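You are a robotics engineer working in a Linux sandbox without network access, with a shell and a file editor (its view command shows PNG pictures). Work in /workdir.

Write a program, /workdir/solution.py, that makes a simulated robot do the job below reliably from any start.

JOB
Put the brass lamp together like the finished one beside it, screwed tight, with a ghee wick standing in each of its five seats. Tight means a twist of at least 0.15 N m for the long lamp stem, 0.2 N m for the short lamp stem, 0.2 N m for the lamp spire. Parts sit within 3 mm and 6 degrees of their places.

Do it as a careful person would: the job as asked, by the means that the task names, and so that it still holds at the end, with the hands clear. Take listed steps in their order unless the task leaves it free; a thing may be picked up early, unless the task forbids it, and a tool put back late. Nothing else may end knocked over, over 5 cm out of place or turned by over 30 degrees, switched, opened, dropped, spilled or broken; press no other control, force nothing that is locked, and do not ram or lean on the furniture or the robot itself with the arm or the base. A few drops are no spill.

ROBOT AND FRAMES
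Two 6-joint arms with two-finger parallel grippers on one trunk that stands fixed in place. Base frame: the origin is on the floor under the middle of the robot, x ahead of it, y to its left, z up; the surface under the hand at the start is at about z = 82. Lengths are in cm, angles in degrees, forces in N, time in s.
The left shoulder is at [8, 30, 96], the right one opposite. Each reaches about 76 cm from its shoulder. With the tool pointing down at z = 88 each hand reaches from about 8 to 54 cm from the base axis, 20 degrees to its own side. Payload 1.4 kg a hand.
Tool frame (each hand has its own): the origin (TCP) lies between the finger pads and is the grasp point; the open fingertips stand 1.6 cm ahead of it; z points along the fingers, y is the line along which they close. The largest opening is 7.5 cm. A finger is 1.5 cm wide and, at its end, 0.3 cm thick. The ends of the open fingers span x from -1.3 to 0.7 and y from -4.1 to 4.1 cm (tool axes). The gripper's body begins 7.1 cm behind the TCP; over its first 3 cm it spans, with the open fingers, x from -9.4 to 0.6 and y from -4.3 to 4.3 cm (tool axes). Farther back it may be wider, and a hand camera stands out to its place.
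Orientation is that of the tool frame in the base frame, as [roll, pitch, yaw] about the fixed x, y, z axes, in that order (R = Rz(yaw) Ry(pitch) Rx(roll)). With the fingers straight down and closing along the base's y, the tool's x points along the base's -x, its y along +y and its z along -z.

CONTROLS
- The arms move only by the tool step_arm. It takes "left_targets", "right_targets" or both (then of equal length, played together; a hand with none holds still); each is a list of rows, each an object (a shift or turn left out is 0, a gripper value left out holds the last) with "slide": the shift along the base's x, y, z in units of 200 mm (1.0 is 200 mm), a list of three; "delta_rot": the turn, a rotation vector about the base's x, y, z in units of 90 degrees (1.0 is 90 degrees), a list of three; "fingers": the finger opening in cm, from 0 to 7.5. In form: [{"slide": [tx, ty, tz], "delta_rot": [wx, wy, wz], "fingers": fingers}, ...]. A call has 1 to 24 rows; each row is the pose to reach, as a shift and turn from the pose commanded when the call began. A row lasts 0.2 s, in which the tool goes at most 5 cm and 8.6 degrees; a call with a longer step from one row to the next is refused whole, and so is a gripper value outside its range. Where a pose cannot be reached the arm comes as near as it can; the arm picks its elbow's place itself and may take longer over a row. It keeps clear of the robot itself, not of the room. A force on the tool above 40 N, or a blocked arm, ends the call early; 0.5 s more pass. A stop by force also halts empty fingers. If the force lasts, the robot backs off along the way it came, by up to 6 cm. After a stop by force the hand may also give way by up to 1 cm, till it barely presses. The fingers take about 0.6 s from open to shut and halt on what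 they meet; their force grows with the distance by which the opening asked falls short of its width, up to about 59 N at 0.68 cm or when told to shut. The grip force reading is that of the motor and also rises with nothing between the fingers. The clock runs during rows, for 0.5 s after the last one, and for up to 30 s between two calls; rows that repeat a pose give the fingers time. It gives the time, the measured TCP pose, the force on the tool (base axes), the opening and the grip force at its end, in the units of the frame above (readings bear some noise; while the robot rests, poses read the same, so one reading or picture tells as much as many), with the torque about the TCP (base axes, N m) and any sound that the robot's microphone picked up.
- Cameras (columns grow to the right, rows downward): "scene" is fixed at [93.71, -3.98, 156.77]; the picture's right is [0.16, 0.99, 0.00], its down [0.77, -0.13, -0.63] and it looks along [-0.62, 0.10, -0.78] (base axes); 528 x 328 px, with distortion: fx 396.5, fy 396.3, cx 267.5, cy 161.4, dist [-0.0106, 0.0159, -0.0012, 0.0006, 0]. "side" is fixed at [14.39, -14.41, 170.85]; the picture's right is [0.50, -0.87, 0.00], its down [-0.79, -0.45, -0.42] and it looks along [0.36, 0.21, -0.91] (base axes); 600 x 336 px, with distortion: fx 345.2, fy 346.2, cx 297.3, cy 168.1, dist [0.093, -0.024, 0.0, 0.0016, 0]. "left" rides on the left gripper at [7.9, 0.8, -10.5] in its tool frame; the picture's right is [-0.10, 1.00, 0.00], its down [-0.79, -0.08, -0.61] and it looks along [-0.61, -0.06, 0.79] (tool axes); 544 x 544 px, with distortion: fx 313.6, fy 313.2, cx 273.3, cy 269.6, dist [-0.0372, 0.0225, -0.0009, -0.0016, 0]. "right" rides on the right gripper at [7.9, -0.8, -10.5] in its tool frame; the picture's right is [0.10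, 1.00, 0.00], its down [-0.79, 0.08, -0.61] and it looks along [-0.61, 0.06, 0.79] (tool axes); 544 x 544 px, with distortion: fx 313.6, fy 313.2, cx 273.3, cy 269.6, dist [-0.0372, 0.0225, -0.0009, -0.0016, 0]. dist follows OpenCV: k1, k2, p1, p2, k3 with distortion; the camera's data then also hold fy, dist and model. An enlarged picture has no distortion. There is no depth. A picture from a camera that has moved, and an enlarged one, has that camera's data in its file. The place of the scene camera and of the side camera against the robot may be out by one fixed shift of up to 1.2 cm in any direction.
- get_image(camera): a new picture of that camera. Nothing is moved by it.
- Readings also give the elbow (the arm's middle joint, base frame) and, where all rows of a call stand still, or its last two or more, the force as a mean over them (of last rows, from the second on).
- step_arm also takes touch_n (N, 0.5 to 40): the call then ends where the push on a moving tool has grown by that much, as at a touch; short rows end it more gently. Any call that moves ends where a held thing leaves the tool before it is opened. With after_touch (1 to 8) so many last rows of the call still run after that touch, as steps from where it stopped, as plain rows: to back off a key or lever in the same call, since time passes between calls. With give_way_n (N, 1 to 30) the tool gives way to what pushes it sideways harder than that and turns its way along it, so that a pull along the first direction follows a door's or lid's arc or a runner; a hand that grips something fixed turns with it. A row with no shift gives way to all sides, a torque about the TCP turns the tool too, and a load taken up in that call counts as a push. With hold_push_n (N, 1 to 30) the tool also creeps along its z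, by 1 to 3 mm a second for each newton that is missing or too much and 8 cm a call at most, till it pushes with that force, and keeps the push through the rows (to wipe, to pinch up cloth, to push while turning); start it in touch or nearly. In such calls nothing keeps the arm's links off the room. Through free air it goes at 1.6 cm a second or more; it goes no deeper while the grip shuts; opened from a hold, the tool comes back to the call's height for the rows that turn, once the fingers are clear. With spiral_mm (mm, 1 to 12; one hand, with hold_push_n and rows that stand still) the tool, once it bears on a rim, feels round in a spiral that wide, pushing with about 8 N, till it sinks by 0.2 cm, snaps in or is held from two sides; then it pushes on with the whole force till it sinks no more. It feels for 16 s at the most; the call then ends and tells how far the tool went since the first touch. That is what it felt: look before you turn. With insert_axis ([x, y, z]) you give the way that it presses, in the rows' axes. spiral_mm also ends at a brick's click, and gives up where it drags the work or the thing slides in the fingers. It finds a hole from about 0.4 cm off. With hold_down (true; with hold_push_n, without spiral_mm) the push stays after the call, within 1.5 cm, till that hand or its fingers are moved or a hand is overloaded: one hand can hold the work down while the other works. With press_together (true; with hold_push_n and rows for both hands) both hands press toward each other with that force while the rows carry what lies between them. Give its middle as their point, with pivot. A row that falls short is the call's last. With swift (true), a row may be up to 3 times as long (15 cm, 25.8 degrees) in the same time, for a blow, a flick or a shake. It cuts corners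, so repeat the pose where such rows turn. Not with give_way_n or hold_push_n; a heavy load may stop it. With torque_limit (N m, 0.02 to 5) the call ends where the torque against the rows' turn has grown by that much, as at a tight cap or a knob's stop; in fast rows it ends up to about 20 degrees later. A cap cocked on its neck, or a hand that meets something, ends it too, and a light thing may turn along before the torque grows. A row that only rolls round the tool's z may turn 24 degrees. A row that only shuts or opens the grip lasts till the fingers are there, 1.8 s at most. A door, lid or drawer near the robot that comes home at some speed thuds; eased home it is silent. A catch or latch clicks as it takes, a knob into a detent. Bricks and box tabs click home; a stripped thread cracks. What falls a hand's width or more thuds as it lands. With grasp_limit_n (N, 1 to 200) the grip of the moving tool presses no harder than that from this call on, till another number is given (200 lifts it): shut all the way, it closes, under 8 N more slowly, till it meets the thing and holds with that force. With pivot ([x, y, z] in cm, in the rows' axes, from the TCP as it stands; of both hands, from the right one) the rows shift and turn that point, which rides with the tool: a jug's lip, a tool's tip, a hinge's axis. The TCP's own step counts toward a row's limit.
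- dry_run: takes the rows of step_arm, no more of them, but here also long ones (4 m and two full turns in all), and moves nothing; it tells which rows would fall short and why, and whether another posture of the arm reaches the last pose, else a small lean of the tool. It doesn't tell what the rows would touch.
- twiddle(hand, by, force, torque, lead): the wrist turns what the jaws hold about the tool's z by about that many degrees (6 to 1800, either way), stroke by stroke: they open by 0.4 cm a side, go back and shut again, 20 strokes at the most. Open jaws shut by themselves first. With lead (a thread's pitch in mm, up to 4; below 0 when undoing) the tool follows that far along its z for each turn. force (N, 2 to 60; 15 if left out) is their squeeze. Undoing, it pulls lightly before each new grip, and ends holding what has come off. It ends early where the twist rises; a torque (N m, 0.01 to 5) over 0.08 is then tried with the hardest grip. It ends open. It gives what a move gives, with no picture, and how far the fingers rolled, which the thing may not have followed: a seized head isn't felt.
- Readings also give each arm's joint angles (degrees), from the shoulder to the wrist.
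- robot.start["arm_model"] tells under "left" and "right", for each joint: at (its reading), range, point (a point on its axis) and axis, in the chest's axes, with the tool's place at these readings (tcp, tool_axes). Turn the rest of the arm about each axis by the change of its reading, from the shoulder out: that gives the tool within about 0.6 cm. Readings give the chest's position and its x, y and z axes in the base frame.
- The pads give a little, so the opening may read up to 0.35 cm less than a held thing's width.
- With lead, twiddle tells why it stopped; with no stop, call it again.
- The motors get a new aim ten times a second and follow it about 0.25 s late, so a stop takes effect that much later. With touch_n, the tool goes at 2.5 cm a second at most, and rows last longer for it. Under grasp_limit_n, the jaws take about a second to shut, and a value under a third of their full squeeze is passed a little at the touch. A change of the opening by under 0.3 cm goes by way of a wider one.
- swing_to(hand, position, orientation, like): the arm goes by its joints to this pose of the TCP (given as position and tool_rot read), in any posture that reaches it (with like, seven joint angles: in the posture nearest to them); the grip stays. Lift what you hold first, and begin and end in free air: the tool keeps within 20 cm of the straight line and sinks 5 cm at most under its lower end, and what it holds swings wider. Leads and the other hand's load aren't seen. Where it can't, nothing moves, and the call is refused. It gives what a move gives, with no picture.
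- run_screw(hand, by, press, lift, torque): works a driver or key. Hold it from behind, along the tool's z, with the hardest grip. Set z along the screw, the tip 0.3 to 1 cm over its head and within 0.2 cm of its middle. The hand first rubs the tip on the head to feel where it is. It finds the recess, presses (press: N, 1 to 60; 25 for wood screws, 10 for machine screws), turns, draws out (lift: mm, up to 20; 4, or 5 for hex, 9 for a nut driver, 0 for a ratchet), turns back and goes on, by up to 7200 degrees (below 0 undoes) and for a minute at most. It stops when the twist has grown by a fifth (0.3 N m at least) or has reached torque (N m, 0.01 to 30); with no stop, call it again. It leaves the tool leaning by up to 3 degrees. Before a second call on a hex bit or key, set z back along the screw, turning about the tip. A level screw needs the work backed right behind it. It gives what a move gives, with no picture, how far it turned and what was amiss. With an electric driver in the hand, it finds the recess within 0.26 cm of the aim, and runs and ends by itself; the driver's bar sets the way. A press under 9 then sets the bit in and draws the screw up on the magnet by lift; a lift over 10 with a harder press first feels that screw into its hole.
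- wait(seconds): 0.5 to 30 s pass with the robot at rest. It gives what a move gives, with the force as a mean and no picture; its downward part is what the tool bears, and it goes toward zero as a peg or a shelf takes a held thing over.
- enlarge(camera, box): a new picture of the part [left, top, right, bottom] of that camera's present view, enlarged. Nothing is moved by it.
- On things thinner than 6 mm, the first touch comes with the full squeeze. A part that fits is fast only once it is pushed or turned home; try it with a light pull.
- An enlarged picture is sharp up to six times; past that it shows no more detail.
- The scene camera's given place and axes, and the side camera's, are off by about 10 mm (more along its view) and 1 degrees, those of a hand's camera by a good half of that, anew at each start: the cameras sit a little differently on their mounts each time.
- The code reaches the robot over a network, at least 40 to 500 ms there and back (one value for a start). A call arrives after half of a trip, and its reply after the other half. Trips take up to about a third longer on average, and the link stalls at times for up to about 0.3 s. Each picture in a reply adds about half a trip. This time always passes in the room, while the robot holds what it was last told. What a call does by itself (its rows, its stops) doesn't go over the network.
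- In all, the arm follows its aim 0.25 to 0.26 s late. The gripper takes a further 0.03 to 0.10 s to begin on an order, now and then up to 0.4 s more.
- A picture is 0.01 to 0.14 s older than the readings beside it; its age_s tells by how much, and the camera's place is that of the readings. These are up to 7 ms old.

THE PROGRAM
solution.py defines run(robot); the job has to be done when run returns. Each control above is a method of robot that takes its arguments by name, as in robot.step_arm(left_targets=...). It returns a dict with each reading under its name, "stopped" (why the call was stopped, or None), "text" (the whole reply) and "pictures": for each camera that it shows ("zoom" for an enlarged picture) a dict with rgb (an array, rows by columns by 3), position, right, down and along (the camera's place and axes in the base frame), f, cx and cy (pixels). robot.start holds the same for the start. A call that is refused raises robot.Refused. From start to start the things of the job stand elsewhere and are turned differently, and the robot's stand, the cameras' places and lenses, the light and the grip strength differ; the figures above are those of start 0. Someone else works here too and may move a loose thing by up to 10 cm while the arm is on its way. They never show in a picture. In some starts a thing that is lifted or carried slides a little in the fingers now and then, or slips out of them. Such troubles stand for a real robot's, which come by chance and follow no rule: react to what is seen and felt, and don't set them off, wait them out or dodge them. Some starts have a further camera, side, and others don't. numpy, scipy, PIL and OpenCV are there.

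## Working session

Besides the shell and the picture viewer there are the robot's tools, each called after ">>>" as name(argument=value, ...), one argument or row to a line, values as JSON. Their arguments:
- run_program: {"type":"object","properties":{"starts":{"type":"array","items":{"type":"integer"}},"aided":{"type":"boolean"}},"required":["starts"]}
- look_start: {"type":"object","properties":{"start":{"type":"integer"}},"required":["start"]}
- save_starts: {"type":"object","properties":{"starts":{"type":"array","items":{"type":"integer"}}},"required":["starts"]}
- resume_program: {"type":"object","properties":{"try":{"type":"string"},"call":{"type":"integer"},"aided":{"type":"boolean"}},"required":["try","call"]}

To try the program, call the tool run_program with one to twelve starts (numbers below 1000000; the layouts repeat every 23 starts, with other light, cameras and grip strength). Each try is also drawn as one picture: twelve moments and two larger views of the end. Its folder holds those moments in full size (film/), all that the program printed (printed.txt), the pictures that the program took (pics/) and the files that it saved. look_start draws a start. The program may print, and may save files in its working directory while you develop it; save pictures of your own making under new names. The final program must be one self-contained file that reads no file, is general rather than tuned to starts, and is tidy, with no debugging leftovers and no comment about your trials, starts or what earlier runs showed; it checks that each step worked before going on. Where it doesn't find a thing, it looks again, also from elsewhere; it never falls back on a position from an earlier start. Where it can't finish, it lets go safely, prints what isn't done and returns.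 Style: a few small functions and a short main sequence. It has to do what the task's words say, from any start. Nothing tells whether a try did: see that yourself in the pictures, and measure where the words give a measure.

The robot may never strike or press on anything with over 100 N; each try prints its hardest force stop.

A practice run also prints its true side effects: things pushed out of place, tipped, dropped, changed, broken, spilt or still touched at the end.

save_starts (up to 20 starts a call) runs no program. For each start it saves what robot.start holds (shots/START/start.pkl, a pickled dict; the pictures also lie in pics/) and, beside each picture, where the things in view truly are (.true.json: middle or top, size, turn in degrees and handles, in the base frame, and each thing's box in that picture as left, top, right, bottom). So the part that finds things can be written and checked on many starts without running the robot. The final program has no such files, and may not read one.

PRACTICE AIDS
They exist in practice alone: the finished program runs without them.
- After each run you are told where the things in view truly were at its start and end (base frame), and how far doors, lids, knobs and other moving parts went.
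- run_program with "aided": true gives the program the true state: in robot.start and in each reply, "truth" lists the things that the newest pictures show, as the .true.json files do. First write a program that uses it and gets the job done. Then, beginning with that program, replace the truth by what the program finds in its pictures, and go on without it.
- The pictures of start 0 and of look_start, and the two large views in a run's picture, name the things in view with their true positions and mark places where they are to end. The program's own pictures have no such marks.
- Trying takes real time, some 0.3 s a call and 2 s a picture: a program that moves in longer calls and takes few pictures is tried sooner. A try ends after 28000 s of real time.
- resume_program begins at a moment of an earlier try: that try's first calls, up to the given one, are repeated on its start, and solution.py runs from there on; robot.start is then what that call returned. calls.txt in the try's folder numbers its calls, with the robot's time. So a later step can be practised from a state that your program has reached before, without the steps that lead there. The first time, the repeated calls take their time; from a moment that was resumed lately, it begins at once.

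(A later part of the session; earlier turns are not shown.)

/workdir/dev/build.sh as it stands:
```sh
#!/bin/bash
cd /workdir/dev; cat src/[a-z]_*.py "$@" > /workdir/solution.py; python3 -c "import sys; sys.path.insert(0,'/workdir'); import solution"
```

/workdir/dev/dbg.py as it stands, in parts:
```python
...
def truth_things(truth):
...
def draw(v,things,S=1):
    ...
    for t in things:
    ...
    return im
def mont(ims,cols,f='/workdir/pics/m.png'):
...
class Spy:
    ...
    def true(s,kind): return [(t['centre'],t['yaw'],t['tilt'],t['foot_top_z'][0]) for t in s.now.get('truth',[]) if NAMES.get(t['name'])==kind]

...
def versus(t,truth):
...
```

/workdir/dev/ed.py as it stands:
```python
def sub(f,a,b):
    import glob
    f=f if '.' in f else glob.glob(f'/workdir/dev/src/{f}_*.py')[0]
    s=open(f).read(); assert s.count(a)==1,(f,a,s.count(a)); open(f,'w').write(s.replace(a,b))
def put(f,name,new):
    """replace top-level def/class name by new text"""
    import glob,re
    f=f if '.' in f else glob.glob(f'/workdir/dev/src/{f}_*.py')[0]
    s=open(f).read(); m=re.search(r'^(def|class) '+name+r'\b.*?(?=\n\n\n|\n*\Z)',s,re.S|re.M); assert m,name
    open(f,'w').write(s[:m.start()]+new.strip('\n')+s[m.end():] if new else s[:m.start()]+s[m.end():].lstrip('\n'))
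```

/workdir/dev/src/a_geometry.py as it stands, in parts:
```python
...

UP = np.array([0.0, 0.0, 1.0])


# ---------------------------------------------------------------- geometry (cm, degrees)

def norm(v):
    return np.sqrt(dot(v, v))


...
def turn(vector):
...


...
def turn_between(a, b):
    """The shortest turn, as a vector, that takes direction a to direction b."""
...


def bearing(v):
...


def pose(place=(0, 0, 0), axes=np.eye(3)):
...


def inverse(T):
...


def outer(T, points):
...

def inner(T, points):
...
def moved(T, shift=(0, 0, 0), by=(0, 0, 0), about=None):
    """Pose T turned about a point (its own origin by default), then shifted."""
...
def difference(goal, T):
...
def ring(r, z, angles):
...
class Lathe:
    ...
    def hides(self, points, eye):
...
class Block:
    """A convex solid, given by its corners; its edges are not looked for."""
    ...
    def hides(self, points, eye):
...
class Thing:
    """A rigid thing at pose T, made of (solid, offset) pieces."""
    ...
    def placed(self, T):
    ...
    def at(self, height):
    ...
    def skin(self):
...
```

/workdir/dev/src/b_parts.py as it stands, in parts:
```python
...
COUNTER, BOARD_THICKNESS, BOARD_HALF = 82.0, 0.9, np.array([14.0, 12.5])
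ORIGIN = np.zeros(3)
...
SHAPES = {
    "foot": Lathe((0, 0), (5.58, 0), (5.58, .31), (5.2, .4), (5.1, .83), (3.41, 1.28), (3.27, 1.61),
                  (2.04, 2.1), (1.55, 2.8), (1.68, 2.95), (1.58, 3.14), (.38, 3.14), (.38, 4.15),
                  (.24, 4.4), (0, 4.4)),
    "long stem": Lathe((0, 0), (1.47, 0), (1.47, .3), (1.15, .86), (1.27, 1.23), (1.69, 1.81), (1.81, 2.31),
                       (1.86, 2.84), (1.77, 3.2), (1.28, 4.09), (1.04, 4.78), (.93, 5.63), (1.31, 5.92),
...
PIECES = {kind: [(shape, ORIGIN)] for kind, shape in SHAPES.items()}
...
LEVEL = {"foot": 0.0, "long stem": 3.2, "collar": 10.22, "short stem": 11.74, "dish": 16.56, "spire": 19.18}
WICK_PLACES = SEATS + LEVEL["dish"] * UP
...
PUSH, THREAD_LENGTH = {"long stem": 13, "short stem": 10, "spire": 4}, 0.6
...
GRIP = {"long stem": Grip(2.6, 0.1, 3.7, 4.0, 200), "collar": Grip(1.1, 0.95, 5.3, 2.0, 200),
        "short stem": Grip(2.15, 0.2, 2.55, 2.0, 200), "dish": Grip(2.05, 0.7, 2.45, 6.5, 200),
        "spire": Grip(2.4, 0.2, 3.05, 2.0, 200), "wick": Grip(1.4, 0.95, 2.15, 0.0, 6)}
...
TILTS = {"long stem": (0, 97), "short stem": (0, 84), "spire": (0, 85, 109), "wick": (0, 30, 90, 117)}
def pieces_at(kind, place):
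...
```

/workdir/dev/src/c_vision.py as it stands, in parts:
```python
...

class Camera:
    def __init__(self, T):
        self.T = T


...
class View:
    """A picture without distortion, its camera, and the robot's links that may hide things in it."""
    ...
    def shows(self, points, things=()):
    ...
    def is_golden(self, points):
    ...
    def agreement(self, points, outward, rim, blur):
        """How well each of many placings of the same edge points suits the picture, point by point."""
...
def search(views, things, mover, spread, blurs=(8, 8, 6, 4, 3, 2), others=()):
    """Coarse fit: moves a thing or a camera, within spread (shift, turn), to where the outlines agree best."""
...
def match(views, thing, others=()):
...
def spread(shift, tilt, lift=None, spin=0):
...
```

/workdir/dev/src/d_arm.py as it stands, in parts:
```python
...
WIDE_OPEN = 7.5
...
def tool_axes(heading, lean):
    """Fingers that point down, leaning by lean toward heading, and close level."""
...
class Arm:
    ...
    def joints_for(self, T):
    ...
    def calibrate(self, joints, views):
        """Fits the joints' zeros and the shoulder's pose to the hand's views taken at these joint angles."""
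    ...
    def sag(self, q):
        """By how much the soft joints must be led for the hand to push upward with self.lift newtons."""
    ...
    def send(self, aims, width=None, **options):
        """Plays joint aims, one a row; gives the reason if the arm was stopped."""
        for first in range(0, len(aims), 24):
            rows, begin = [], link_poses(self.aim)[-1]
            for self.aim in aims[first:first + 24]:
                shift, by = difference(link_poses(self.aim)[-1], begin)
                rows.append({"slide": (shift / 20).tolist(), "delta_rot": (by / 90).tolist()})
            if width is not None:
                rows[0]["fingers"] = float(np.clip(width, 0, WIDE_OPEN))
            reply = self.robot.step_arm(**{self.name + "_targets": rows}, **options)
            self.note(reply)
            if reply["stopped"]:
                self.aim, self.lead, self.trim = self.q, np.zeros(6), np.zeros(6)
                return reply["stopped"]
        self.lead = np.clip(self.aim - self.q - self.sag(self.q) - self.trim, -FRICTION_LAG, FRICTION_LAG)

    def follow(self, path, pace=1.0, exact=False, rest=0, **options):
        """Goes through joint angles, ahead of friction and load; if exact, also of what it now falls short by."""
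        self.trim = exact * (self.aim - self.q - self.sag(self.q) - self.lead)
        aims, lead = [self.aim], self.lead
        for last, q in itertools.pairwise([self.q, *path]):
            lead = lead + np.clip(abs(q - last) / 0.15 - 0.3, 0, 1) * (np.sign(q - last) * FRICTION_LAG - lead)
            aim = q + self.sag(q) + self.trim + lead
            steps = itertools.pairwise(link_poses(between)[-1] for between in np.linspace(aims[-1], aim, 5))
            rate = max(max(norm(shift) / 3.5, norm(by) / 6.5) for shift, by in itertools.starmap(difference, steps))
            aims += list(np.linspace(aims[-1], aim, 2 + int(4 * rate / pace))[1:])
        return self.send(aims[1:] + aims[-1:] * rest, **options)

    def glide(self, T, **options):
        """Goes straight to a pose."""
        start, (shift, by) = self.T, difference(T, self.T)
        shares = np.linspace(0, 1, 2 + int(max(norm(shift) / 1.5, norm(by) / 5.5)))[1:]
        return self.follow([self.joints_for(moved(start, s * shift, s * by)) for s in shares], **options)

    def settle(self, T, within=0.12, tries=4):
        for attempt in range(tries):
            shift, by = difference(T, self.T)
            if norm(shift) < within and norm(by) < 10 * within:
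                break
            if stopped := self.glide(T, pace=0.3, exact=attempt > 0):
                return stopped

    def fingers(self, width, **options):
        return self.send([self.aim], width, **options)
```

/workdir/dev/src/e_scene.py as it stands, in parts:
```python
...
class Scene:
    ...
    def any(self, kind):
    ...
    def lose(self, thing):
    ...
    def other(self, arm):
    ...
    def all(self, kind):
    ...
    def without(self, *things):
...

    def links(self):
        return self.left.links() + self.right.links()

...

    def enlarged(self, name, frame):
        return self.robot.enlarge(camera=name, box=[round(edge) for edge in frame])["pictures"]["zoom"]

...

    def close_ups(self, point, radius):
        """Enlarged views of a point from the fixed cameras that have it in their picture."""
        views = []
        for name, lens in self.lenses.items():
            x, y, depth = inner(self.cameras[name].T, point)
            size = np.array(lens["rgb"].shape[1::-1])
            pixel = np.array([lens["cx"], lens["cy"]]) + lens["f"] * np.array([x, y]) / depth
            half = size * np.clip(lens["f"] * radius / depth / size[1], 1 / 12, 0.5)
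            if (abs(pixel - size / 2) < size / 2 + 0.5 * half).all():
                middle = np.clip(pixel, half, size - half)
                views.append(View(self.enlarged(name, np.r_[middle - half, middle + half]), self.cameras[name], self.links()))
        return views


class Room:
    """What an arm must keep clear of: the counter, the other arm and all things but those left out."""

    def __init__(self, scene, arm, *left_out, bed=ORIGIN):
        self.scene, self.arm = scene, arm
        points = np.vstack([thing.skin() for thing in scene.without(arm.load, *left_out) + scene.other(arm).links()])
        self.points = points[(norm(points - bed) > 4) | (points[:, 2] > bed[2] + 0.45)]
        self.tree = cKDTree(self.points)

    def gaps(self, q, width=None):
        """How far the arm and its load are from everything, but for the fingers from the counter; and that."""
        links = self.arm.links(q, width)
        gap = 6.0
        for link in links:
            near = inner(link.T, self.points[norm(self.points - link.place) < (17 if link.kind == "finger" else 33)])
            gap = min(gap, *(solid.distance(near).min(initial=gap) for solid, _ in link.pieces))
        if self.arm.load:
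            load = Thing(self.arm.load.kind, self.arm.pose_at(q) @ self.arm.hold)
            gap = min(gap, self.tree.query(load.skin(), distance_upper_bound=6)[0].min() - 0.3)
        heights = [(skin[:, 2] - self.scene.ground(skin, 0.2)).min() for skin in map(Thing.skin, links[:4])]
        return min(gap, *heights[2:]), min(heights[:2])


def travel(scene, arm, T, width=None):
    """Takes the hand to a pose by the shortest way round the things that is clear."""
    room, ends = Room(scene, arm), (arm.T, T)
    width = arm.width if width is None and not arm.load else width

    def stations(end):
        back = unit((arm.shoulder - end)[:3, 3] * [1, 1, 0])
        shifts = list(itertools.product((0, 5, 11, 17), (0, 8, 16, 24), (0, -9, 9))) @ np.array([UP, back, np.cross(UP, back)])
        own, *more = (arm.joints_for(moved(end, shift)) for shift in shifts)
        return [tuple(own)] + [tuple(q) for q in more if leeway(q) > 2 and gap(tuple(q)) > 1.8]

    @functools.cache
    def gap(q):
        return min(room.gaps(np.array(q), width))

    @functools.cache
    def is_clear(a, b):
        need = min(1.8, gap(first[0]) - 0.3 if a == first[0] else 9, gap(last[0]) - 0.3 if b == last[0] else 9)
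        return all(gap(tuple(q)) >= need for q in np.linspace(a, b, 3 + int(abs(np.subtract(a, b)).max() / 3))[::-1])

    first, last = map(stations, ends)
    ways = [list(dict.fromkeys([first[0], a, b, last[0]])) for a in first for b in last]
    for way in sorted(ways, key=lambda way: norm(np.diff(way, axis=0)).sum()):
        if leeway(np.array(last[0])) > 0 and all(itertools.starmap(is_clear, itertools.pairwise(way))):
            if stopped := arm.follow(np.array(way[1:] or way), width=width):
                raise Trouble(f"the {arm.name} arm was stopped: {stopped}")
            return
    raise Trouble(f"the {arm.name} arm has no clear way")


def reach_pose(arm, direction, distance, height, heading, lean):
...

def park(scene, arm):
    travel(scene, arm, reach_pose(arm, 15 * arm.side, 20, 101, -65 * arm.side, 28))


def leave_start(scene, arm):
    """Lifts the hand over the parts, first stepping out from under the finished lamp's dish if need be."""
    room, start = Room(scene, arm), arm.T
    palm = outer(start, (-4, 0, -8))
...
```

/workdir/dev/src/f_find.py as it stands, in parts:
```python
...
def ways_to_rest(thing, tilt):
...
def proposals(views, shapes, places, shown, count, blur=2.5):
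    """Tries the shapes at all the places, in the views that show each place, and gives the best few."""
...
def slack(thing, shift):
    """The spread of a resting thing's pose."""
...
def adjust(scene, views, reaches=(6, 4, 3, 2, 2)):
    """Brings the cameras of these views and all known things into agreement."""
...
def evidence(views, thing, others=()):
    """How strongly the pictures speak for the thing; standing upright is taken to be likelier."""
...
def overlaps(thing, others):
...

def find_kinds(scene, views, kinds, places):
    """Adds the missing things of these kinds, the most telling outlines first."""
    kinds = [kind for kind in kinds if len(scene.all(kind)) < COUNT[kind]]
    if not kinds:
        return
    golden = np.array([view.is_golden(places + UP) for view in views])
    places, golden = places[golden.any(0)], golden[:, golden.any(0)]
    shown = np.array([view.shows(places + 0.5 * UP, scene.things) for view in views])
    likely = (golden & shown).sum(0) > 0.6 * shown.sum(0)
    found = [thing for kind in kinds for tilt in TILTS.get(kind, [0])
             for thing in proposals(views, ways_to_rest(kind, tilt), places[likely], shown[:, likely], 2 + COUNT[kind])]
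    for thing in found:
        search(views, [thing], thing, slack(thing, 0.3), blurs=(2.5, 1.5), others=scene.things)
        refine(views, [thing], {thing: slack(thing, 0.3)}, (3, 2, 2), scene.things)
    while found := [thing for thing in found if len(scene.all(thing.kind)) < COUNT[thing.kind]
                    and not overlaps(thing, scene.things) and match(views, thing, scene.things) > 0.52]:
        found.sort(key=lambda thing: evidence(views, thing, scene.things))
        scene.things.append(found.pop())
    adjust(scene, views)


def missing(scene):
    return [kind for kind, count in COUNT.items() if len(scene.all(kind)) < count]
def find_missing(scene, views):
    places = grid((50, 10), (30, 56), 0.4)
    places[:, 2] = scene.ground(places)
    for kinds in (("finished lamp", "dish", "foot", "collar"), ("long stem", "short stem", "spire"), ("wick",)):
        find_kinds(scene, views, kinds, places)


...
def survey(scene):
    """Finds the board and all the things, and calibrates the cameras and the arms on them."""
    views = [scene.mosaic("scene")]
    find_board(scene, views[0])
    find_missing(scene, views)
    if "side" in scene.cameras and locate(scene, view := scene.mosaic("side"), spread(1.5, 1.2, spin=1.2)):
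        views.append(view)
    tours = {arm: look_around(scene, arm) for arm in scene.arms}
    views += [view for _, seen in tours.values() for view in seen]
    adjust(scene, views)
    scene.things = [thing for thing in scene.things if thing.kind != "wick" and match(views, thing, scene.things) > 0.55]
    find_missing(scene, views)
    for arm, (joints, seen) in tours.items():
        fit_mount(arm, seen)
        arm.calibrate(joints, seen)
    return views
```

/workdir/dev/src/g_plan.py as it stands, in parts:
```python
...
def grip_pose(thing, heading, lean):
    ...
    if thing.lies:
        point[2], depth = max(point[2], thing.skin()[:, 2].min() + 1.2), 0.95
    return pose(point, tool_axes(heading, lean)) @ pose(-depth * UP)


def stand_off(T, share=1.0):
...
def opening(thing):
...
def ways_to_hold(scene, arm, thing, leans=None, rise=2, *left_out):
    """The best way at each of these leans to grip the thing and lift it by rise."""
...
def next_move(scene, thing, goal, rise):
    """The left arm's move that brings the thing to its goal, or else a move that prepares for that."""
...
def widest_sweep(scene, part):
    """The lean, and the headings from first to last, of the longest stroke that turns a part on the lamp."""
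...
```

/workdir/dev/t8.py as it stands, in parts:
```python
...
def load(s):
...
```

```bash
cd /workdir/dev; python3 - <<'EOF'
from ed import *
put('e','Trouble','')
sub('a','''UP = np.array([0.0, 0.0, 1.0])
''','''UP = np.array([0.0, 0.0, 1.0])


class Trouble(Exception):
    """A step did not work."""
''')
sub('d','''"""Plays joint aims, one a row; gives the reason if the arm was stopped."""''','''"""Plays joint aims, one a row."""''')
sub('d','''                return reply["stopped"]''','''                raise Trouble(f"the {self.name} arm was stopped: {reply['stopped']}")''')
sub('d','return self.send(aims[1:]','self.send(aims[1:]')
sub('d','return self.follow(','self.follow(')
sub('d','''            if stopped := self.glide(T, pace=0.3, exact=attempt > 0):
                return stopped
''','''            self.glide(T, pace=0.3, exact=attempt > 0)
''')
sub('d','return self.send([self.aim]','self.send([self.aim]')
sub('e','''            if stopped := arm.follow(np.array(way[1:] or way), width=width):
                raise Trouble(f"the {arm.name} arm was stopped: {stopped}")
''','''            arm.follow(np.array(way[1:] or way), width=width)
''')
s=open('src/e_scene.py').read()
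i=s.index('    def links(self):'); j=s.index('    def enlarged(')
s=s[:i]+'''    def links(self, camera=None):
        return [link for arm in self.arms for link in arm.links() if (arm.name, link.kind) != (camera, "camera")]

    def hand_view(self, arm):
        picture, arm.tip = self.robot.get_image(camera=arm.name)["pictures"][arm.name], np.eye(4)
        return View(picture, Camera(arm.T @ arm.mount.T), self.links(arm.name))

'''+s[j:]
i=s.index('    def close_ups('); j=s.index('\n\nclass Room')
s=s[:i]+'''    def close_ups(self, point, radius, *arms):
        """Enlarged views of a point from the fixed cameras and from those of these arms."""
        views, poses = [], {name: camera.T for name, camera in self.cameras.items()}
        for name, T in (poses | {arm.name: arm.T @ arm.mount.T for arm in arms}).items():
            lens, (x, y, depth) = self.lenses[name], inner(T, point)
            size = np.array(lens["rgb"].shape[1::-1])
            pixel = np.array([lens["cx"], lens["cy"]]) + lens["f"] * np.array([x, y]) / max(depth, 1)
            half = size * np.clip(lens["f"] * radius / depth / size[1], 1 / 12, 0.5)
            hidden = any(link.hides(point[None], T[:3, 3]).all() for link in self.links(name))
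            if (abs(pixel - size / 2) < size / 2).all() and not hidden:
                middle = np.clip(pixel, half, size - half)
                views.append(View(self.enlarged(name, np.r_[middle - half, middle + half]), Camera(T), self.links(name)))
        return views
'''+s[j:]
open('src/e_scene.py','w').write(s)
put('e','park','''
def park(scene, arm):
    """Draws the hand back to where its camera watches the work."""
    T = reach_pose(arm, 15 * arm.side, 20, 101, -65 * arm.side, 28)
    if norm(difference(T, arm.T)[0]) > 2:
        travel(scene, arm, T, WIDE_OPEN)
''')
put('e','look','''
def look(scene, arm, free, close_to=None):
    """Corrects the poses of the hand and of the free things by a hand's picture, and by close-ups of a point."""
    views = [scene.hand_view(arm)] + ([] if close_to is None else scene.close_ups(close_to, 8, scene.other(arm)))
    marks, eye = scene.without(arm.load) + [scene.board], views[0].camera
    for view in views:
        error = spread(0.15, 0.4, spin=0.4) if view.camera is eye else spread(0.4, 0)
        search([view], marks, view.camera, error, blurs=(8, 6, 4, 2), others=scene.things)
    if arm.load:
        arm.load.T = eye.T @ inverse(arm.mount.T) @ arm.hold
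    for thing, error in free.items():
        search(views, [thing], thing, error, others=scene.things)
    cameras = {view.camera: spread(0.15, 0.4, spin=0.4) if view.camera is eye else spread(0.2, 0.1, spin=0.1) for view in views}
    refine(views, scene.things + [scene.board], cameras | free)
    arm.tip = inverse(arm.T) @ eye.T @ inverse(arm.mount.T)
    if arm.load:
        arm.hold = inverse(arm.T) @ arm.load.T
    for thing in free:
        if match(views, thing, scene.things) < SEEN:
            raise Trouble(f"the {thing.kind} is not where it was expected")
    return views
''')
sub('c','''class Camera:''','''SEEN = 0.3  # share of its outline that a thing must show


class Camera:''')
put('f','find_kinds','''
def find_kinds(scene, views, kinds, places):
    """Adds the lost things of these kinds, the most telling outlines first."""
    wanted = {thing.kind: thing for thing in scene.lost if thing.kind in kinds}
    if not wanted:
        return
    golden = np.array([view.is_golden(places + UP) for view in views])
    places, golden = places[golden.any(0)], golden[:, golden.any(0)]
    shown = np.array([view.shows(places + 0.5 * UP, scene.things) for view in views])
    likely = (golden & shown).sum(0) > 0.6 * shown.sum(0)
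    found = [thing for kind in wanted for tilt in TILTS.get(kind, [0]) for thing in
             proposals(views, ways_to_rest(wanted[kind], tilt), places[likely], shown[:, likely], 9 if kind == "wick" else 3)]
    for thing in found:
        search(views, [thing], thing, slack(thing, 0.3), blurs=(2.5, 1.5), others=scene.things)
        refine(views, [thing], {thing: slack(thing, 0.3)}, (3, 2, 2), scene.things)
    while found := [thing for thing in found if thing.kind in [lost.kind for lost in scene.lost]
                    and not overlaps(thing, scene.things) and match(views, thing, scene.things) > 0.45]:
        found.sort(key=lambda thing: evidence(views, thing, scene.things))
        scene.lost.remove(next(lost for lost in scene.lost if lost.kind == found[-1].kind))
        scene.things.append(found.pop())
    adjust(scene, views)
''')
put('f','missing','')
sub('f','"dish", "foot", "collar"','"dish", "lamp", "collar"')
sub('f','''    scene.things = [thing for thing in scene.things if thing.kind != "wick" and match(views, thing, scene.things) > 0.55]
''','''    for thing in [thing for thing in scene.things if thing.kind == "wick" or match(views, thing, scene.things) < 0.45]:
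        scene.lose(thing)
''')
sub('f','''        arm.calibrate(joints, seen)
''','''        arm.calibrate(joints, seen)
    places = np.vstack([scene.board.skin(), *(thing.place for thing in scene.things)])
    scene.zone = Block([(x, y, z) for x, y, _ in places for z in (0, 2 * COUNTER)])
''')
sub('g','''        point[2], depth = max(point[2], thing.skin()[:, 2].min() + 1.2), 0.95
''','''        point[2], depth = max(point[2], thing.skin()[:, 2].min() + 1.2), 0.95
        heading = bearing(thing.axis * (thing.axis @ ring(1, 0, np.radians(heading))))
''')
EOF
cat > src/h_work.py <<'EOF'


# ---------------------------------------------------------------- handling the parts

IN_HAND = spread(0.3, 3, spin=2)
TIGHT = 0.32  # N m as read, with the joints' friction


def reach_for(scene, arm, thing, heading, lean):
    """Brings the open fingers round the thing, looking at it on the way."""
    park(scene, scene.other(arm))
    travel(scene, arm, stand_off(grip_pose(thing, heading, lean), 2.2), opening(thing))
    for share in (1, 0.25, 0):
        look(scene, arm, {thing: slack(thing, 0.3)})
        arm.glide(stand_off(grip_pose(thing, heading, lean), share), pace=0.5, exact=share < 1)
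    arm.settle(grip_pose(thing, heading, lean))


def grip(arm, thing):
    arm.send([arm.aim] * 2, 0, grasp_limit_n=GRIP[thing.kind].squeeze)
    if abs(arm.width - GRIP[thing.kind].width) > 0.5:
        raise Trouble(f"the fingers did not close on the {thing.kind}")


def pick_up(scene, arm, thing, way):
    reach_for(scene, arm, thing, way.heading, way.lean)
    grip(arm, thing)
    arm.load, arm.hold, arm.lift = thing, inverse(arm.T) @ thing.T, GRIP[thing.kind].weight
    arm.hold[1, 3] = 0
    arm.glide(moved(arm.T, 2 * UP), pace=0.3)


def let_go(arm):
    arm.lift = 0
    arm.follow([arm.q], pace=0.3)
    arm.load = None
    arm.fingers(arm.width + 1.5)


def put_down(scene, arm, goal, way):
    """Lowers the load till it bears on the counter, and leaves it there."""
    thing, T, ground = arm.load, grip_pose(goal, way.heading, way.lean), scene.ground(goal.place)
    travel(scene, arm, moved(T, 2 * UP))
    for height in (0.7, -0.15):
        look(scene, arm, {thing: IN_HAND})
        T = moved(T, (ground + height - thing.placed(T @ arm.hold).skin()[:, 2].min()) * UP)
        arm.glide(T, pace=0.2, exact=True)
    let_go(arm)
    thing.T = moved(thing.T, by=turn_between(thing.axis, goal.axis))
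    thing.T[2, 3] += ground - thing.skin()[:, 2].min()
    arm.glide(stand_off(T, 2.2), pace=0.4)
    look(scene, arm, {thing: slack(thing, 0.4)})


def fit_on(scene, place, mouth, way):
    """Lowers the left hand's load to a place on the lamp, whose stud or rim begins mouth above that place."""
    arm, thing, lamp = scene.left, scene.left.load, scene.lamp

    def over(height, T):
        held = thing.placed(T @ arm.hold)
        return moved(T, outer(lamp.T, place + height * UP) - held.place, turn_between(held.axis, UP), held.place)

    def offset():
        look(scene, arm, {thing: IN_HAND, lamp: slack(lamp, 0.15)}, outer(lamp.T, place + mouth * UP))
        return inner(lamp.T, thing.place) - place

    travel(scene, arm, over(mouth + 1.8, pose(axes=tool_axes(way.heading, way.lean))))
    off = offset()
    for _ in range(20):
        centred = norm(off[:2]) < 0.09 and thing.tilt < 2 and off[2] < mouth + 0.55
        height = -0.1 if off[2] < mouth - 0.45 else max(mouth - 1, -0.15) if centred else mouth + np.clip((off[2] - mouth) / 2, 0.3, 1)
        arm.glide(over(height, arm.T), pace=0.15, exact=True)
        off = offset()
        if off[2] < 0.2 and norm(off[:2]) < 0.25:
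            let_go(arm)
            arm.glide(stand_off(arm.T, 2.2), pace=0.4)
            return
    arm.glide(over(mouth + 1.8, arm.T), pace=0.3)
    raise Trouble(f"the {thing.kind} did not go into its place")


def carry_out(scene, move, finish=None):
    """Makes the move; if it can't be finished, puts the thing back."""
    origin = move.thing.placed(move.thing.T)
    pick_up(scene, move.arm, move.thing, move.take)
    try:
        (finish or functools.partial(put_down, scene, move.arm, move.goal))(move.leave)
    except Trouble:
        if move.arm.load and move.arm.width > 0.4:
            put_down(scene, move.arm, origin, move.take)
        raise


def bring(scene, thing, place, mouth):
    """Puts a thing in a place on the lamp, first standing it up or passing it nearer if need be."""
    for _ in range(4):
        goal = thing.placed(scene.lamp.T @ pose(place))
        move = next_move(scene, thing, goal, mouth + 1.8)
        if move.goal is goal:
            return carry_out(scene, move, functools.partial(fit_on, scene, place, mouth))
        if move.ease:
            carry_out(scene, move)
    raise Trouble(f"the {thing.kind} can't be brought to the lamp")


def stroke(scene, part, lean, headings, push):
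    """Turns a part on the lamp clockwise through the headings; gives the twist that this took at the end."""
    arm, lamp = scene.left, scene.lamp
    arm.glide(grip_pose(part, headings[0], lean), width=opening(part))
    look(scene, arm, {lamp: slack(lamp, 0.3), part: spread(0.3, 1, 0.1)})
    arm.settle(grip_pose(part, headings[0], lean), 0.2, 2)
    grip(arm, part)
    arm.lift, hold = -push, inner(arm.T, part.at(GRIP[part.kind].height))
    arm.follow([arm.q] + [arm.joints_for(grip_pose(part, heading, lean)) for heading in headings[1:]], rest=3)
    twist, drift = arm.moment[2], (outer(arm.T, hold) - part.place) * [1, 1, 0]
    let_go(arm)
    lamp.T, part.T = moved(lamp.T, drift), moved(part.T, drift)
    return twist


def screw_tight(scene, part):
    lean, headings = widest_sweep(scene, part)
    reach_for(scene, scene.left, part, headings[0], lean)
    for count in range(2500 // (5 * len(headings))):
        if stroke(scene, part, lean, headings, PUSH[part.kind] if count else 3) > TIGHT:
            twist = stroke(scene, part, lean, headings[-8:], PUSH[part.kind])
            if twist > TIGHT and abs(part.place - scene.lamp.at(LEVEL[part.kind]))[2] < 0.2:
                return scene.left.glide(stand_off(scene.left.T, 2.2))
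    raise Trouble(f"the {part.kind} did not come tight")


def join(scene, thing, place):
    """Checks that the thing sits in its place, and from then on takes it as a piece of the lamp."""
    lamp = scene.lamp
    look(scene, scene.left, {lamp: slack(lamp, 0.3), thing: spread(0.2, 3, spin=3)}, outer(lamp.T, place))
    if norm(inner(lamp.T, thing.place) - place) > 0.28 or thing.tilt > 6:
        raise Trouble(f"the {thing.kind} does not sit in its place")
    if not thing.is_round:
        lamp.T = pose(lamp.place, turn(bearing(thing.T[:, 0]) * UP))
    lamp.pieces = lamp.pieces + pieces_at(thing.kind, place)
    scene.things.remove(thing)


def find_yaw(scene):
    """Finds how the lamp has turned on the counter, to within half the angle between two seats."""
    lamp = scene.lamp
    views = look(scene, scene.left, {}, lamp.at(LEVEL["dish"]))

    def suits(T):
        edges = [view.edges(lamp.placed(T), scene.without(lamp)) for view in views]
        return np.concatenate([view.agreement(points[None], outward, rim, 4)[0]
                               for view, (points, _, outward, rim) in zip(views, edges) if len(points)]).mean()

    lamp.T = max((moved(lamp.T, by=yaw * UP) for yaw in range(-36, 36, 3)), key=suits)


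def mount(scene, kind):
    part, lamp = scene.any(kind)[0], scene.lamp
    if part.place[2] < COUNTER + 2.5:
        level = LEVEL[kind] + THREAD_LENGTH * (kind in PUSH)
        bring(scene, part, level * UP, lamp.skin()[:, 2].max() - lamp.at(level)[2])
    if kind in PUSH:
        screw_tight(scene, part)
    if not lamp.is_round:
        find_yaw(scene)
    join(scene, part, LEVEL[kind] * UP)


def set_wick(scene):
    lamp, wicks = scene.lamp, scene.any("wick")
    empty = [place for place in WICK_PLACES if not any(solid is SHAPES["wick"] and (offset == place).all() for solid, offset in lamp.pieces)]
    wick = min(wicks, key=lambda wick: norm(wick.place - scene.left.shoulder[:3, 3]))

    def access(place):
        ways = ways_to_hold(scene, scene.left, wick.placed(lamp.T @ pose(place)), (32, 40), 2.2, wick)
        return sum(way.ease for way in ways) / 2

    place = max(empty, key=access)
    print([round(access(p), 2) for p in empty])
    bring(scene, wick, place, 0.35)
    join(scene, wick, place)
EOF
cat > dbg2.py <<'EOF'

# ---- development tracing
import os, traceback
G_={'ims':[],'spy':None}
def state_of(scene):
    def pcs(t): 
        allp=[s for k in PIECES for s,o in PIECES[k]]
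        return [(allp.index(s),o) for s,o in t.pieces]
    th=lambda L:[(t.kind,t.T,pcs(t)) for t in L]
    return dict(things=th(scene.things),lost=th(scene.lost),board=scene.board.T,cams={k:c.T for k,c in scene.cameras.items()},lenses=scene.lenses,zone=scene.zone.skin,
        arms=[{k:getattr(a,k) for k in('shoulder','zeros','tip','aim','lead','trim','lift','hold')}|{'mount':a.mount.T,'load':scene.things.index(a.load) if a.load else None,'housing':[s.skin for s,o in a.housing]} for a in scene.arms])
def restore(robot,f):
    d=pickle.load(open(f,'rb')); robot.start={**robot.start,'pictures':d['lenses']}; scene=Scene(robot)
    allp=[s for k in PIECES for s,o in PIECES[k]]; th=lambda L:[Thing(k,T,[(allp[i],o) for i,o in p]) for k,T,p in L]
    scene.things,scene.lost,scene.board.T,scene.zone=th(d['things']),th(d['lost']),d['board'],Block(d['zone'])
    for k,T in d['cams'].items(): scene.cameras[k].T=T
    for a,s in zip(scene.arms,d['arms']):
        a.mount.T=s.pop('mount'); l=s.pop('load'); a.housing=[(Block(k),ORIGIN) for k in s.pop('housing')]; a.__dict__.update(s); a.load=None if l is None else scene.things[l]
    return scene
def P(*a):
    with open('log.txt','a') as f: print(f'[{G_["spy"].n}]',*a,file=f)
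def save(scene,tag):
    n=G_['spy'].n; pickle.dump(state_of(scene),open(f'state{n}.pkl','wb')); P('STATE',tag,'t%.0f cpu%.0f real%.0f'%(G_['spy'].now['time'],time.process_time(),time.time()-G_['t0']))
def err(t):
    e,dt=versus(t,G_['spy'].now.get('truth') or []); return '' if e[0]==99 else f' e{e} dt{dt:.0f}'
_refine=refine
def refine(views,*a,**k):
    G_['views']=views; return _refine(views,*a,**k)
_look=look
def look(scene,arm,free,*a,**k):
    before={t:t.place.copy() for t in free}
    try: return _look(scene,arm,free,*a,**k)
    finally:
        vs=G_['views']; d=difference(arm.tip,np.eye(4))
        P(' look',arm.name[0],'tip %.2f %.1f'%(norm(d[0]),norm(d[1])),*[f'| {t.kind[:5]} m'+'/'.join('%.0f'%(100*match([v],t,scene.things)) for v in vs)+f' d{norm(t.place-before[t]):.2f} {t.place} tilt{t.tilt:.1f}{err(t)}' for t in free],'F',arm.force)
        mont([cv2.resize(draw(v,scene.things+[scene.board]),None,fx=544/v.size[1],fy=544/v.size[1]) for v in vs],2 if len(vs)>1 else 1,f'look{G_["spy"].n:04d}.jpg')
def wrap(name,show=lambda *a,**k:'',after=lambda r,*a,**k:None):
    f=globals()[name]
    def g(*a,**k):
        s=show(*a,**k)
        if s is not None: P(name,s)
        r=f(*a,**k); s=after(r,*a,**k)
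        if s is not None: P('  ->',name,s)
        return r
    globals()[name]=g
def tr(*kinds): return ' | '.join(f'{k} {G_["spy"].true(k)}' for k in kinds)
wrap('carry_out',lambda sc,m,*a:save(sc,'move') or f'{m.thing.kind} {m.arm.name} take{np.array(m.take)} leave{np.array(m.leave)} to {m.goal.place} tilt{m.goal.tilt:.0f}')
wrap('grip',lambda *a:None,lambda r,arm,t:f'w{arm.width} f{G_["spy"].now[arm.name+"_grasp_force"]} at{inner(arm.T,t.at(GRIP[t.kind].height))}')
wrap('pick_up',lambda *a:None,lambda r,sc,arm,t,w:f'w{arm.width} F{arm.force} short{arm.aim-arm.q-arm.sag(arm.q)} sag{arm.sag(arm.q)} {t.place}{err(t)}')
wrap('put_down'); wrap('fit_on',lambda sc,p,m,w:save(sc,'fit') or f'{p} {m:.2f}')
wrap('stroke',lambda *a:None,lambda r,sc,part,*a:f'{r} '+tr(part.kind,'foot'))
wrap('screw_tight',lambda sc,p:save(sc,'screw') or ''); wrap('mount',lambda sc,k:save(sc,'mount') or k); wrap('set_wick',lambda sc:save(sc,'wick') or '')
wrap('survey',after=lambda vs,sc,*a:f'{len(vs)} views lost {[t.kind for t in sc.lost]} '+' '.join(f'\n     {t.kind[:5]} m{100*match(vs,t,sc.things):.0f} {t.place} tilt{t.tilt:.0f}{err(t)}' for t in sc.things))
def spy(robot,n=0):
    G_['spy']=Spy(robot); G_['spy'].n=n; G_['t0']=time.time(); return G_['spy']
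EOF
cat > exp5.py <<'EOF'

def run(robot):
    robot=spy(robot); scene=Scene(robot); th=truth_things(robot.start['truth'])
    scene.things=[t for t in th if t.kind=='finished lamp']; scene.board=([t for t in th if t.kind=='board']+[Thing('board',pose([41.5,-1,82]))])[0]
    try:
        for a in scene.arms:
            leave_start(scene,a); park(scene,a)
        scene.things=[]; survey(scene)
        for kind in list(LEVEL)[1:]: mount(scene,kind)
        for k in range(5): set_wick(scene)
    except Exception: P(traceback.format_exc()); print(traceback.format_exc()[-300:])
EOF
./build.sh dbg.py dbg2.py exp5.py
```

```text
(no output)
```

>>> run_program(
  starts=[20],
  aided=true,
)

```text
start 20: the program ran to its end; ended at 523 s after 348 calls; force stops 0; side effects: none; picture: runs/014_start20/film.png
truly, at the start (base frame, cm): lamp foot middle [53.3, 29.6, 84.2], turned 20.0 degrees; lamp collar middle [47.5, -4.0, 83.6], turned -90.0 degrees; oil dish middle [50.9, 7.8, 84.2], turned -70.0 degrees; ghee wick middle [36.1, 22.9, 83.6], turned 84.0 degrees; ghee wick middle [36.8, 15.7, 84.5], turned 116.0 degrees; ghee wick middle [29.8, 1.9, 83.6], turned 87.0 degrees; ghee wick middle [35.4, 0.3, 84.5], turned -93.0 degrees; ghee wick middle [37.5, -12.5, 83.6], turned 50.0 degrees; long lamp stem middle [37.4, -6.8, 87.7], turned -149.0 degrees; short lamp stem middle [30.1, 17.2, 86.3], turned 50.0 degrees; lamp spire middle [39.1, 34.3, 85.5], turned 92.0 degrees; onion middle [48.0, -43.0, 85.9], turned -90.0 degrees; ginger root middle [41.0, -49.0, 83.4], turned -10.0 degrees; garlic bulb middle [51.0, -50.0, 84.6], turned -50.0 degrees; lamp board middle [46.5, 4.0, 82.4], turned -90.0 degrees; finished brass lamp middle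 [48.7, 55.6, 95.1], turned -84.0 degrees
truly, at the end (base frame, cm): lamp foot middle [54.1, 30.2, 84.2], turned -132.0 degrees; lamp collar middle [47.4, -3.9, 83.6], turned -94.0 degrees; oil dish middle [50.9, 7.8, 84.2], turned -70.0 degrees; ghee wick middle [36.1, 22.9, 83.6], turned 84.0 degrees; ghee wick middle [36.8, 15.7, 84.5], turned 116.0 degrees; ghee wick middle [29.8, 1.9, 83.6], turned 87.0 degrees; ghee wick middle [35.4, 0.3, 84.5], turned -93.0 degrees; ghee wick middle [37.5, -12.5, 83.6], turned 50.0 degrees; long lamp stem middle [54.1, 30.2, 90.1], turned 105.0 degrees; short lamp stem middle [30.1, 17.2, 86.3], turned 50.0 degrees; lamp spire middle [39.1, 34.3, 85.5], turned 92.0 degrees; lamp board middle [46.5, 4.0, 82.4], turned -90.0 degrees; ginger root middle [41.0, -49.0, 83.4], turned -10.0 degrees; onion middle [48.0, -43.0, 85.9], turned -90.0 degrees; right burner knob middle [71.6, 15.9, 87.3], turned to 0.0 degrees (shut 0.0, open 180.0); garlic bulb middle [51.0, -50.0, 84.6], turned -50.0 degrees
truly, parts that move: right burner knob turns from 0 (shut) to 180 (open) degrees: 0 at the start, 0 to 0 on the way, 0 at the end; right store cupboard door turns from 0 (shut) to 108 (open) degrees: 0 at the start, 0 to 0 on the way, 0 at the end; lighter button slides from 0 (shut) to 14 (open) mm: -0 at the start, -0 to -0 on the way, -0 at the end; left burner knob turns from 0 (shut) to 180 (open) degrees: 0 at the start, 0 to 0 on the way, 0 at the end
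~~~~~~~~~~~~~~~~~~~~~~~~~~~~~~~~~~~~~~~~~~~~~~~~~^^^^^^^^^^^^
  File "solution.py", line 1405, in g
    r=f(*a,**k); s=after(r,*a,**k)
  File "solution.py", line 1185, in fit_on
    raise Trouble(f"the {thing.kind} did not go into its place")
<run_path>.Trouble: the collar did not go into its place
```

```bash
cd /workdir/runs/014_start20; grep -v "look l.*lamp.*long\|-> grip" log.txt | cut -c1-260 | head -75
```

```text
[4] survey 
[40]   -> survey 10 views lost ['finished lamp'] 
     dish m62 [54.35  8.52 82.9 ] tilt0 e[2.79 0.48 0.  ] dt0 
     lamp m64 [56.5  30.19 82.  ] tilt0 
     colla m89 [50.14 -3.46 82.9 ] tilt0 e[2.64 0.54 0.05] dt0 
     long  m87 [39.97 -6.1  82.9 ] tilt0 e[2.57 0.7  0.05] dt0 
     short m86 [33.04 18.09 82.  ] tilt0 e[2.94 0.89 0.  ] dt0 
     spire m69 [42.36 35.08 82.  ] tilt0 e[3.26 0.78 0.  ] dt0 
     wick m91 [32.51  2.72 82.  ] tilt0 e[2.71 0.82 0.05] dt0 
     wick m91 [39.22 23.69 82.  ] tilt0 e[3.12 0.79 0.05] dt0 
     wick m81 [39.75 16.49 82.9 ] tilt0 e[2.95 0.79 0.05] dt0 
     wick m89 [ 39.96 -11.76  82.  ] tilt0 e[2.46 0.74 0.05] dt0 
     wick m72 [38.09  1.07 82.9 ] tilt0 e[2.69 0.77 0.05] dt0
[40] STATE mount t52 cpu50 real103
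[40] mount long stem
[40] STATE move t52 cpu50 real103
[40] carry_out long stem left take[  1.6  -50.05  36.    36.  ] leave[ 1.6  -1.64 36.   36.  ] to [56.5  30.19 85.8 ] tilt0
[42]  look l tip 0.11 0.4 | long  m97 d0.03 [39.96 -6.07 82.9 ] tilt0.0 e[2.56 0.73 0.05] dt0 F [ 1.8 -2.5  2.3]
[44]  look l tip 0.12 0.2 | long  m93 d0.03 [39.99 -6.09 82.9 ] tilt0.0 e[2.59 0.71 0.05] dt0 F [-0.5 -0.2  1.2]
[46]  look l tip 0.10 0.2 | long  m85 d0.03 [39.97 -6.06 82.9 ] tilt0.0 e[2.57 0.74 0.05] dt0 F [-2.8  3.2  0.3]
[50]   -> pick_up w3.64 F[-2.7  3.4 -6.2] short[-0.11 -1.09 -0.58  0.36  0.1   0.09] sag[-0.   -1.33 -0.95 -2.06 -0.01  0.  ] [39.83 -6.   84.38] e[2.47 0.66 0.13] dt-0
[50] STATE fit t94 cpu52 real149
[50] fit_on [0.  0.  3.8] 0.60
[54]  look l tip 0.35 1.0 | long  m84/26/92 d0.34 [56.31 30.41 87.6 ] tilt4.0 e[ 3.02  0.65 -0.06] dt1 | lamp m73/52/79 d0.12 [56.39 30.23 82.  ] tilt0.0 F [ 3.8 -0.7 -4.1]
[57]  look l tip 0.29 1.1 | long  m85/92 d0.09 [56.44 30.19 87.41] tilt0.9 e[ 2.97  0.71 -0.04] dt1 | lamp m70/75 d0.03 [56.37 30.26 82.  ] tilt0.0 F [ 0.9  0.8 -1.2]
[60]  look l tip 0.31 1.2 | long  m86/92 d0.07 [56.31 30.16 87.29] tilt0.5 e[ 2.96  0.68 -0.06] dt-0 | lamp m70/76 d0.08 [56.33 30.19 82.  ] tilt0.0 F [-5.6  0.2 -4.2]
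[63]  look l tip 0.36 1.1 | long  m88/88 d0.06 [56.22 30.15 86.6 ] tilt0.4 e[ 2.94  0.51 -0.05] dt-1 | lamp m70/79 d0.05 [56.31 30.15 82.  ] tilt0.0 F [-9.4  0.8 -4.3]
[66]  look l tip 0.50 1.1 | long  m87/95 d0.26 [56.74 30.03 86.35] tilt0.8 e[ 2.98  0.51 -0.1 ] dt-0 | lamp m72/87 d0.09 [56.28 30.06 82.  ] tilt0.0 F [ 1.8 -0.4  3.2]
[69]  look l tip 0.59 1.1 | long  m90/95 d0.11 [56.65 30.   86.35] tilt0.6 e[ 2.9   0.49 -0.1 ] dt-0 | lamp m72/85 d0.04 [56.26 30.02 82.  ] tilt0.0 F [-4.7 -0.3 -5.2]
[72]  look l tip 0.61 0.9 | long  m90/91 d0.03 [56.13 29.99 86.24] tilt0.5 e[ 2.86  0.39 -0.01] dt-1 | lamp m69/84 d0.03 [56.25 30.   82.  ] tilt0.0 F [-2.9 -0.1 -6.3]
[75]  look l tip 0.61 1.0 | long  m90/89 d0.04 [56.02 30.   86.44] tilt0.7 e[ 2.88  0.4  -0.01] dt-1 | lamp m68/86 d0.01 [56.24 29.99 82.  ] tilt0.0 F [ 3.8 -1.2 -5.8]
[78]  look l tip 0.60 1.2 | long  m87/88 d0.06 [55.93 30.03 86.49] tilt0.7 e[ 2.89  0.44 -0.06] dt-1 | lamp m69/85 d0.02 [56.25 30.01 82.  ] tilt0.0 F [ 8.9 -0.1 -3.8]
[81]  look l tip 0.61 1.2 | long  m88/91 d0.07 [55.99 30.03 86.59] tilt0.7 e[ 2.94  0.43 -0.06] dt-0 | lamp m68/85 d0.01 [56.25 30.   82.  ] tilt0.0 F [ 2.1  0.3 -5.7]
[84]  look l tip 0.43 1.2 | long  m85/94 d0.26 [56.55 30.01 86.86] tilt0.5 e[ 2.91  0.41 -0.09] dt-0 | lamp m71/83 d0.01 [56.26 30.01 82.  ] tilt0.0 F [ 9.6  0.3 -3.3]
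[87]  look l tip 0.58 1.2 | long  m85/86 d0.26 [55.76 30.07 86.53] tilt0.5 e[ 2.91  0.47 -0.02] dt-0 | lamp m67/85 d0.02 [56.24 29.99 82.  ] tilt0.0 F [ 8.6 -0.5 -3. ]
[90]  look l tip 0.52 1.1 | long  m89/87 d0.09 [55.83 30.05 86.57] tilt0.4 e[ 2.86  0.44 -0.08] dt-1 | lamp m67/86 d0.01 [56.25 29.99 82.  ] tilt0.0 F [-6.4  0.8 -5.1]
[94]  look l tip 0.47 1.2 | long  m85/29/89 d0.06 [56.66 30.08 87.43] tilt0.4 e[ 2.93  0.5  -0.02] dt-1 | lamp m70/45/85 d0.07 [56.26 30.06 82.  ] tilt0.0 F [-11.4   0.1  -6.2]
[97]  look l tip 0.69 1.3 | long  m82/68 d0.36 [56.42 30.07 86.95] tilt0.7 e[ 2.97  0.47 -0.  ] dt-0 | lamp m71/87 d0.03 [56.24 30.04 82.  ] tilt0.0 F [ 9.7  0.8 -2.9]
[100]  look l tip 0.47 1.2 | long  m88/89 d0.32 [56.21 30.04 86.85] tilt0.1 e[ 2.9   0.44 -0.1 ] dt-1 | lamp m71/86 d0.04 [56.24 30.   82.  ] tilt0.0 F [-4.8  1.2 -2.4]
[103]  look l tip 0.47 1.1 | long  m85/92 d0.06 [56.18 30.03 85.86] tilt0.3 e[2.85 0.43 0.01] dt-1 | lamp m69/86 d0.01 [56.25 30.01 82.  ] tilt0.0 F [ 0.4 -0.4 -2.4]
[106] STATE screw t144 cpu71 real278
[106] screw_tight 
[108]  look l tip 0.31 1.2 | long  m88 d0.15 [56.22 29.95 85.72] tilt0.4 e[ 3.01  0.39 -0.13] dt0 F [-12.8   4.7  -6.3]
[110]  look l tip 0.58 1.4 | long  m91 d0.03 [56.23 29.98 85.72] tilt0.4 e[ 3.02  0.41 -0.13] dt0 F [-2.2 -0.8  0.5]
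[112]  look l tip 0.64 0.8 | long  m79 d0.05 [56.2  29.95 85.72] tilt0.4 e[ 2.99  0.38 -0.13] dt0 F [ 1.9 -0.7  2.5]
[123]   -> stroke 0.12 long stem [([53.2, 29.7, 90.6], 137.0, 0, 85.8)] | foot [([53.2, 29.7, 84.2], 20.0, 0, 82.0)]
[132]   -> stroke 0.05 long stem [([53.2, 29.6, 90.6], 17.0, 0, 85.7)] | foot [([53.2, 29.6, 84.2], 20.0, 0, 82.0)]
[141]   -> stroke 0.06 long stem [([53.1, 29.7, 90.5], -105.0, 0, 85.7)] | foot [([53.1, 29.7, 84.2], 20.0, 0, 82.0)]
[150]   -> stroke 0.06 long stem [([53.2, 29.7, 90.5], 135.0, 0, 85.6)] | foot [([53.2, 29.7, 84.2], 20.0, 0, 82.0)]
[158]   -> stroke 0.06 long stem [([53.2, 29.6, 90.4], 15.0, 0, 85.6)] | foot [([53.2, 29.6, 84.2], 20.0, 0, 82.0)]
[167]   -> stroke 0.0 long stem [([53.1, 29.7, 90.4], -106.0, 0, 85.5)] | foot [([53.1, 29.7, 84.2], 20.0, 0, 82.0)]
[176]   -> stroke 0.09 long stem [([53.2, 29.7, 90.3], 134.0, 0, 85.5)] | foot [([53.2, 29.7, 84.2], 20.0, 0, 82.0)]
[184]   -> stroke 0.02 long stem [([53.2, 29.7, 90.3], 15.0, 0, 85.4)] | foot [([53.2, 29.7, 84.2], 20.0, 0, 82.0)]
[193]   -> stroke 0.06 long stem [([53.0, 29.8, 90.2], -106.0, 0, 85.4)] | foot [([53.0, 29.8, 84.2], 20.0, 0, 82.0)]
[202]   -> stroke 0.06 long stem [([53.1, 29.7, 90.2], 135.0, 0, 85.3)] | foot [([53.1, 29.7, 84.2], 20.0, 0, 82.0)]
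[210]   -> stroke 0.08 long stem [([53.1, 29.7, 90.1], 15.0, 0, 85.3)] | foot [([53.1, 29.7, 84.2], 20.0, 0, 82.0)]
[219]   -> stroke 0.18 long stem [([53.2, 31.0, 90.1], -104.0, 0, 85.2)] | foot [([53.2, 31.0, 84.2], 8.0, 0, 82.0)]
[228]   -> stroke 0.44 long stem [([54.0, 30.4, 90.1], 138.0, 0, 85.2)] | foot [([54.0, 30.4, 84.2], -99.0, 0, 82.0)]
[235]   -> stroke 0.42 long stem [([54.1, 30.2, 90.1], 105.0, 0, 85.2)] | foot [([54.1, 30.2, 84.2], -132.0, 0, 82.0)]
[240] STATE mount t403 cpu84 real633
[240] mount collar
[240] STATE move t403 cpu84 real633
[240] carry_out collar left take[  1.3  -85.01  32.    32.  ] leave[ 1.58 -0.64 32.   32.  ] to [57.33 31.02 92.22] tilt0
[242]  look l tip 0.14 0.2 | colla m97 d0.03 [50.14 -3.49 82.9 ] tilt0.0 e[2.64 0.51 0.05] dt0 F [-3.5  1.5 -0.4]
[244]  look l tip 0.30 0.6 | colla m91 d0.01 [50.14 -3.47 82.9 ] tilt0.0 e[2.64 0.53 0.05] dt0 F [-0.2  0.   2.1]
[246]  look l tip 0.22 0.5 | colla m97 d0.01 [50.15 -3.48 82.9 ] tilt0.0 e[2.65 0.52 0.05] dt0 F [-6.3  3.2  1. ]
[253]   -> pick_up w5.24 F[-0.9  1.6 -5.8] short[-0.02 -1.17 -0.37  0.03  0.1  -0.11] sag[-0.   -0.74 -0.44 -0.56 -0.39 -0.01] [50.   -3.36 84.34] e[2.71 0.54 0.09] dt-0
[253] STATE fit t420 cpu85 real653
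[253] fit_on [ 0.    0.   10.22] 2.68
[257]  look l tip 0.19 0.8 | colla m68/72/0 d0.35 [57.05 30.78 95.93] tilt3.0 e[ 3.16  0.64 -0.02] dt2 | lamp m74/64/91 d0.20 [57.32 30.82 82.  ] tilt0.0 F [ 8.3 -0.4  0.4]
[260]  look l tip 0.34 0.7 | colla m53/0 d0.38 [57.33 30.62 94.69] tilt4.1 e[ 3.48  0.52 -0.36] dt3 | lamp m75/92 d0.10 [57.32 30.73 82.  ] tilt0.0 F [ 0.2 -0.4 -3.2]
[264]  look l tip 0.35 0.8 | colla m67/79/0 d0.34 [57.  30.7 95.3] tilt2.6 e[ 3.17  0.51 -0.06] dt-1 | lamp m73/63/92 d0.02 [57.31 30.74 82.  ] tilt0.0 F [ 6.  -0.2 -0.3]
[267]  look l tip 0.22 0.9 | colla m50/0 d1.11 [57.98 30.6  94.78] tilt11.0 e[ 4.02  0.39 -0.98] dt8 | lamp m74/92 d0.07 [57.3  30.67 82.  ] tilt0.0 F [-10.9  -0.2  -6.8]
[272]  look l tip 0.35 0.9 | colla m65/86/55/0 d1.19 [56.32 30.79 95.57] tilt10.3 e[ 3.19  0.5  -0.09] dt-2 | lamp m70/67/68/91 d0.05 [57.33 30.71 82.  ] tilt0.0 F [ 7.1 -0.1 -0.1]
[275]  look l tip 0.24 0.9 | colla m49/0 d1.39 [58.51 30.8  94.78] tilt7.4 e[ 4.3   0.29 -1.08] dt4 | lamp m76/92 d0.07 [57.31 30.64 82.  ] tilt0.0 F [-7.2 -0.6 -5.3]
```

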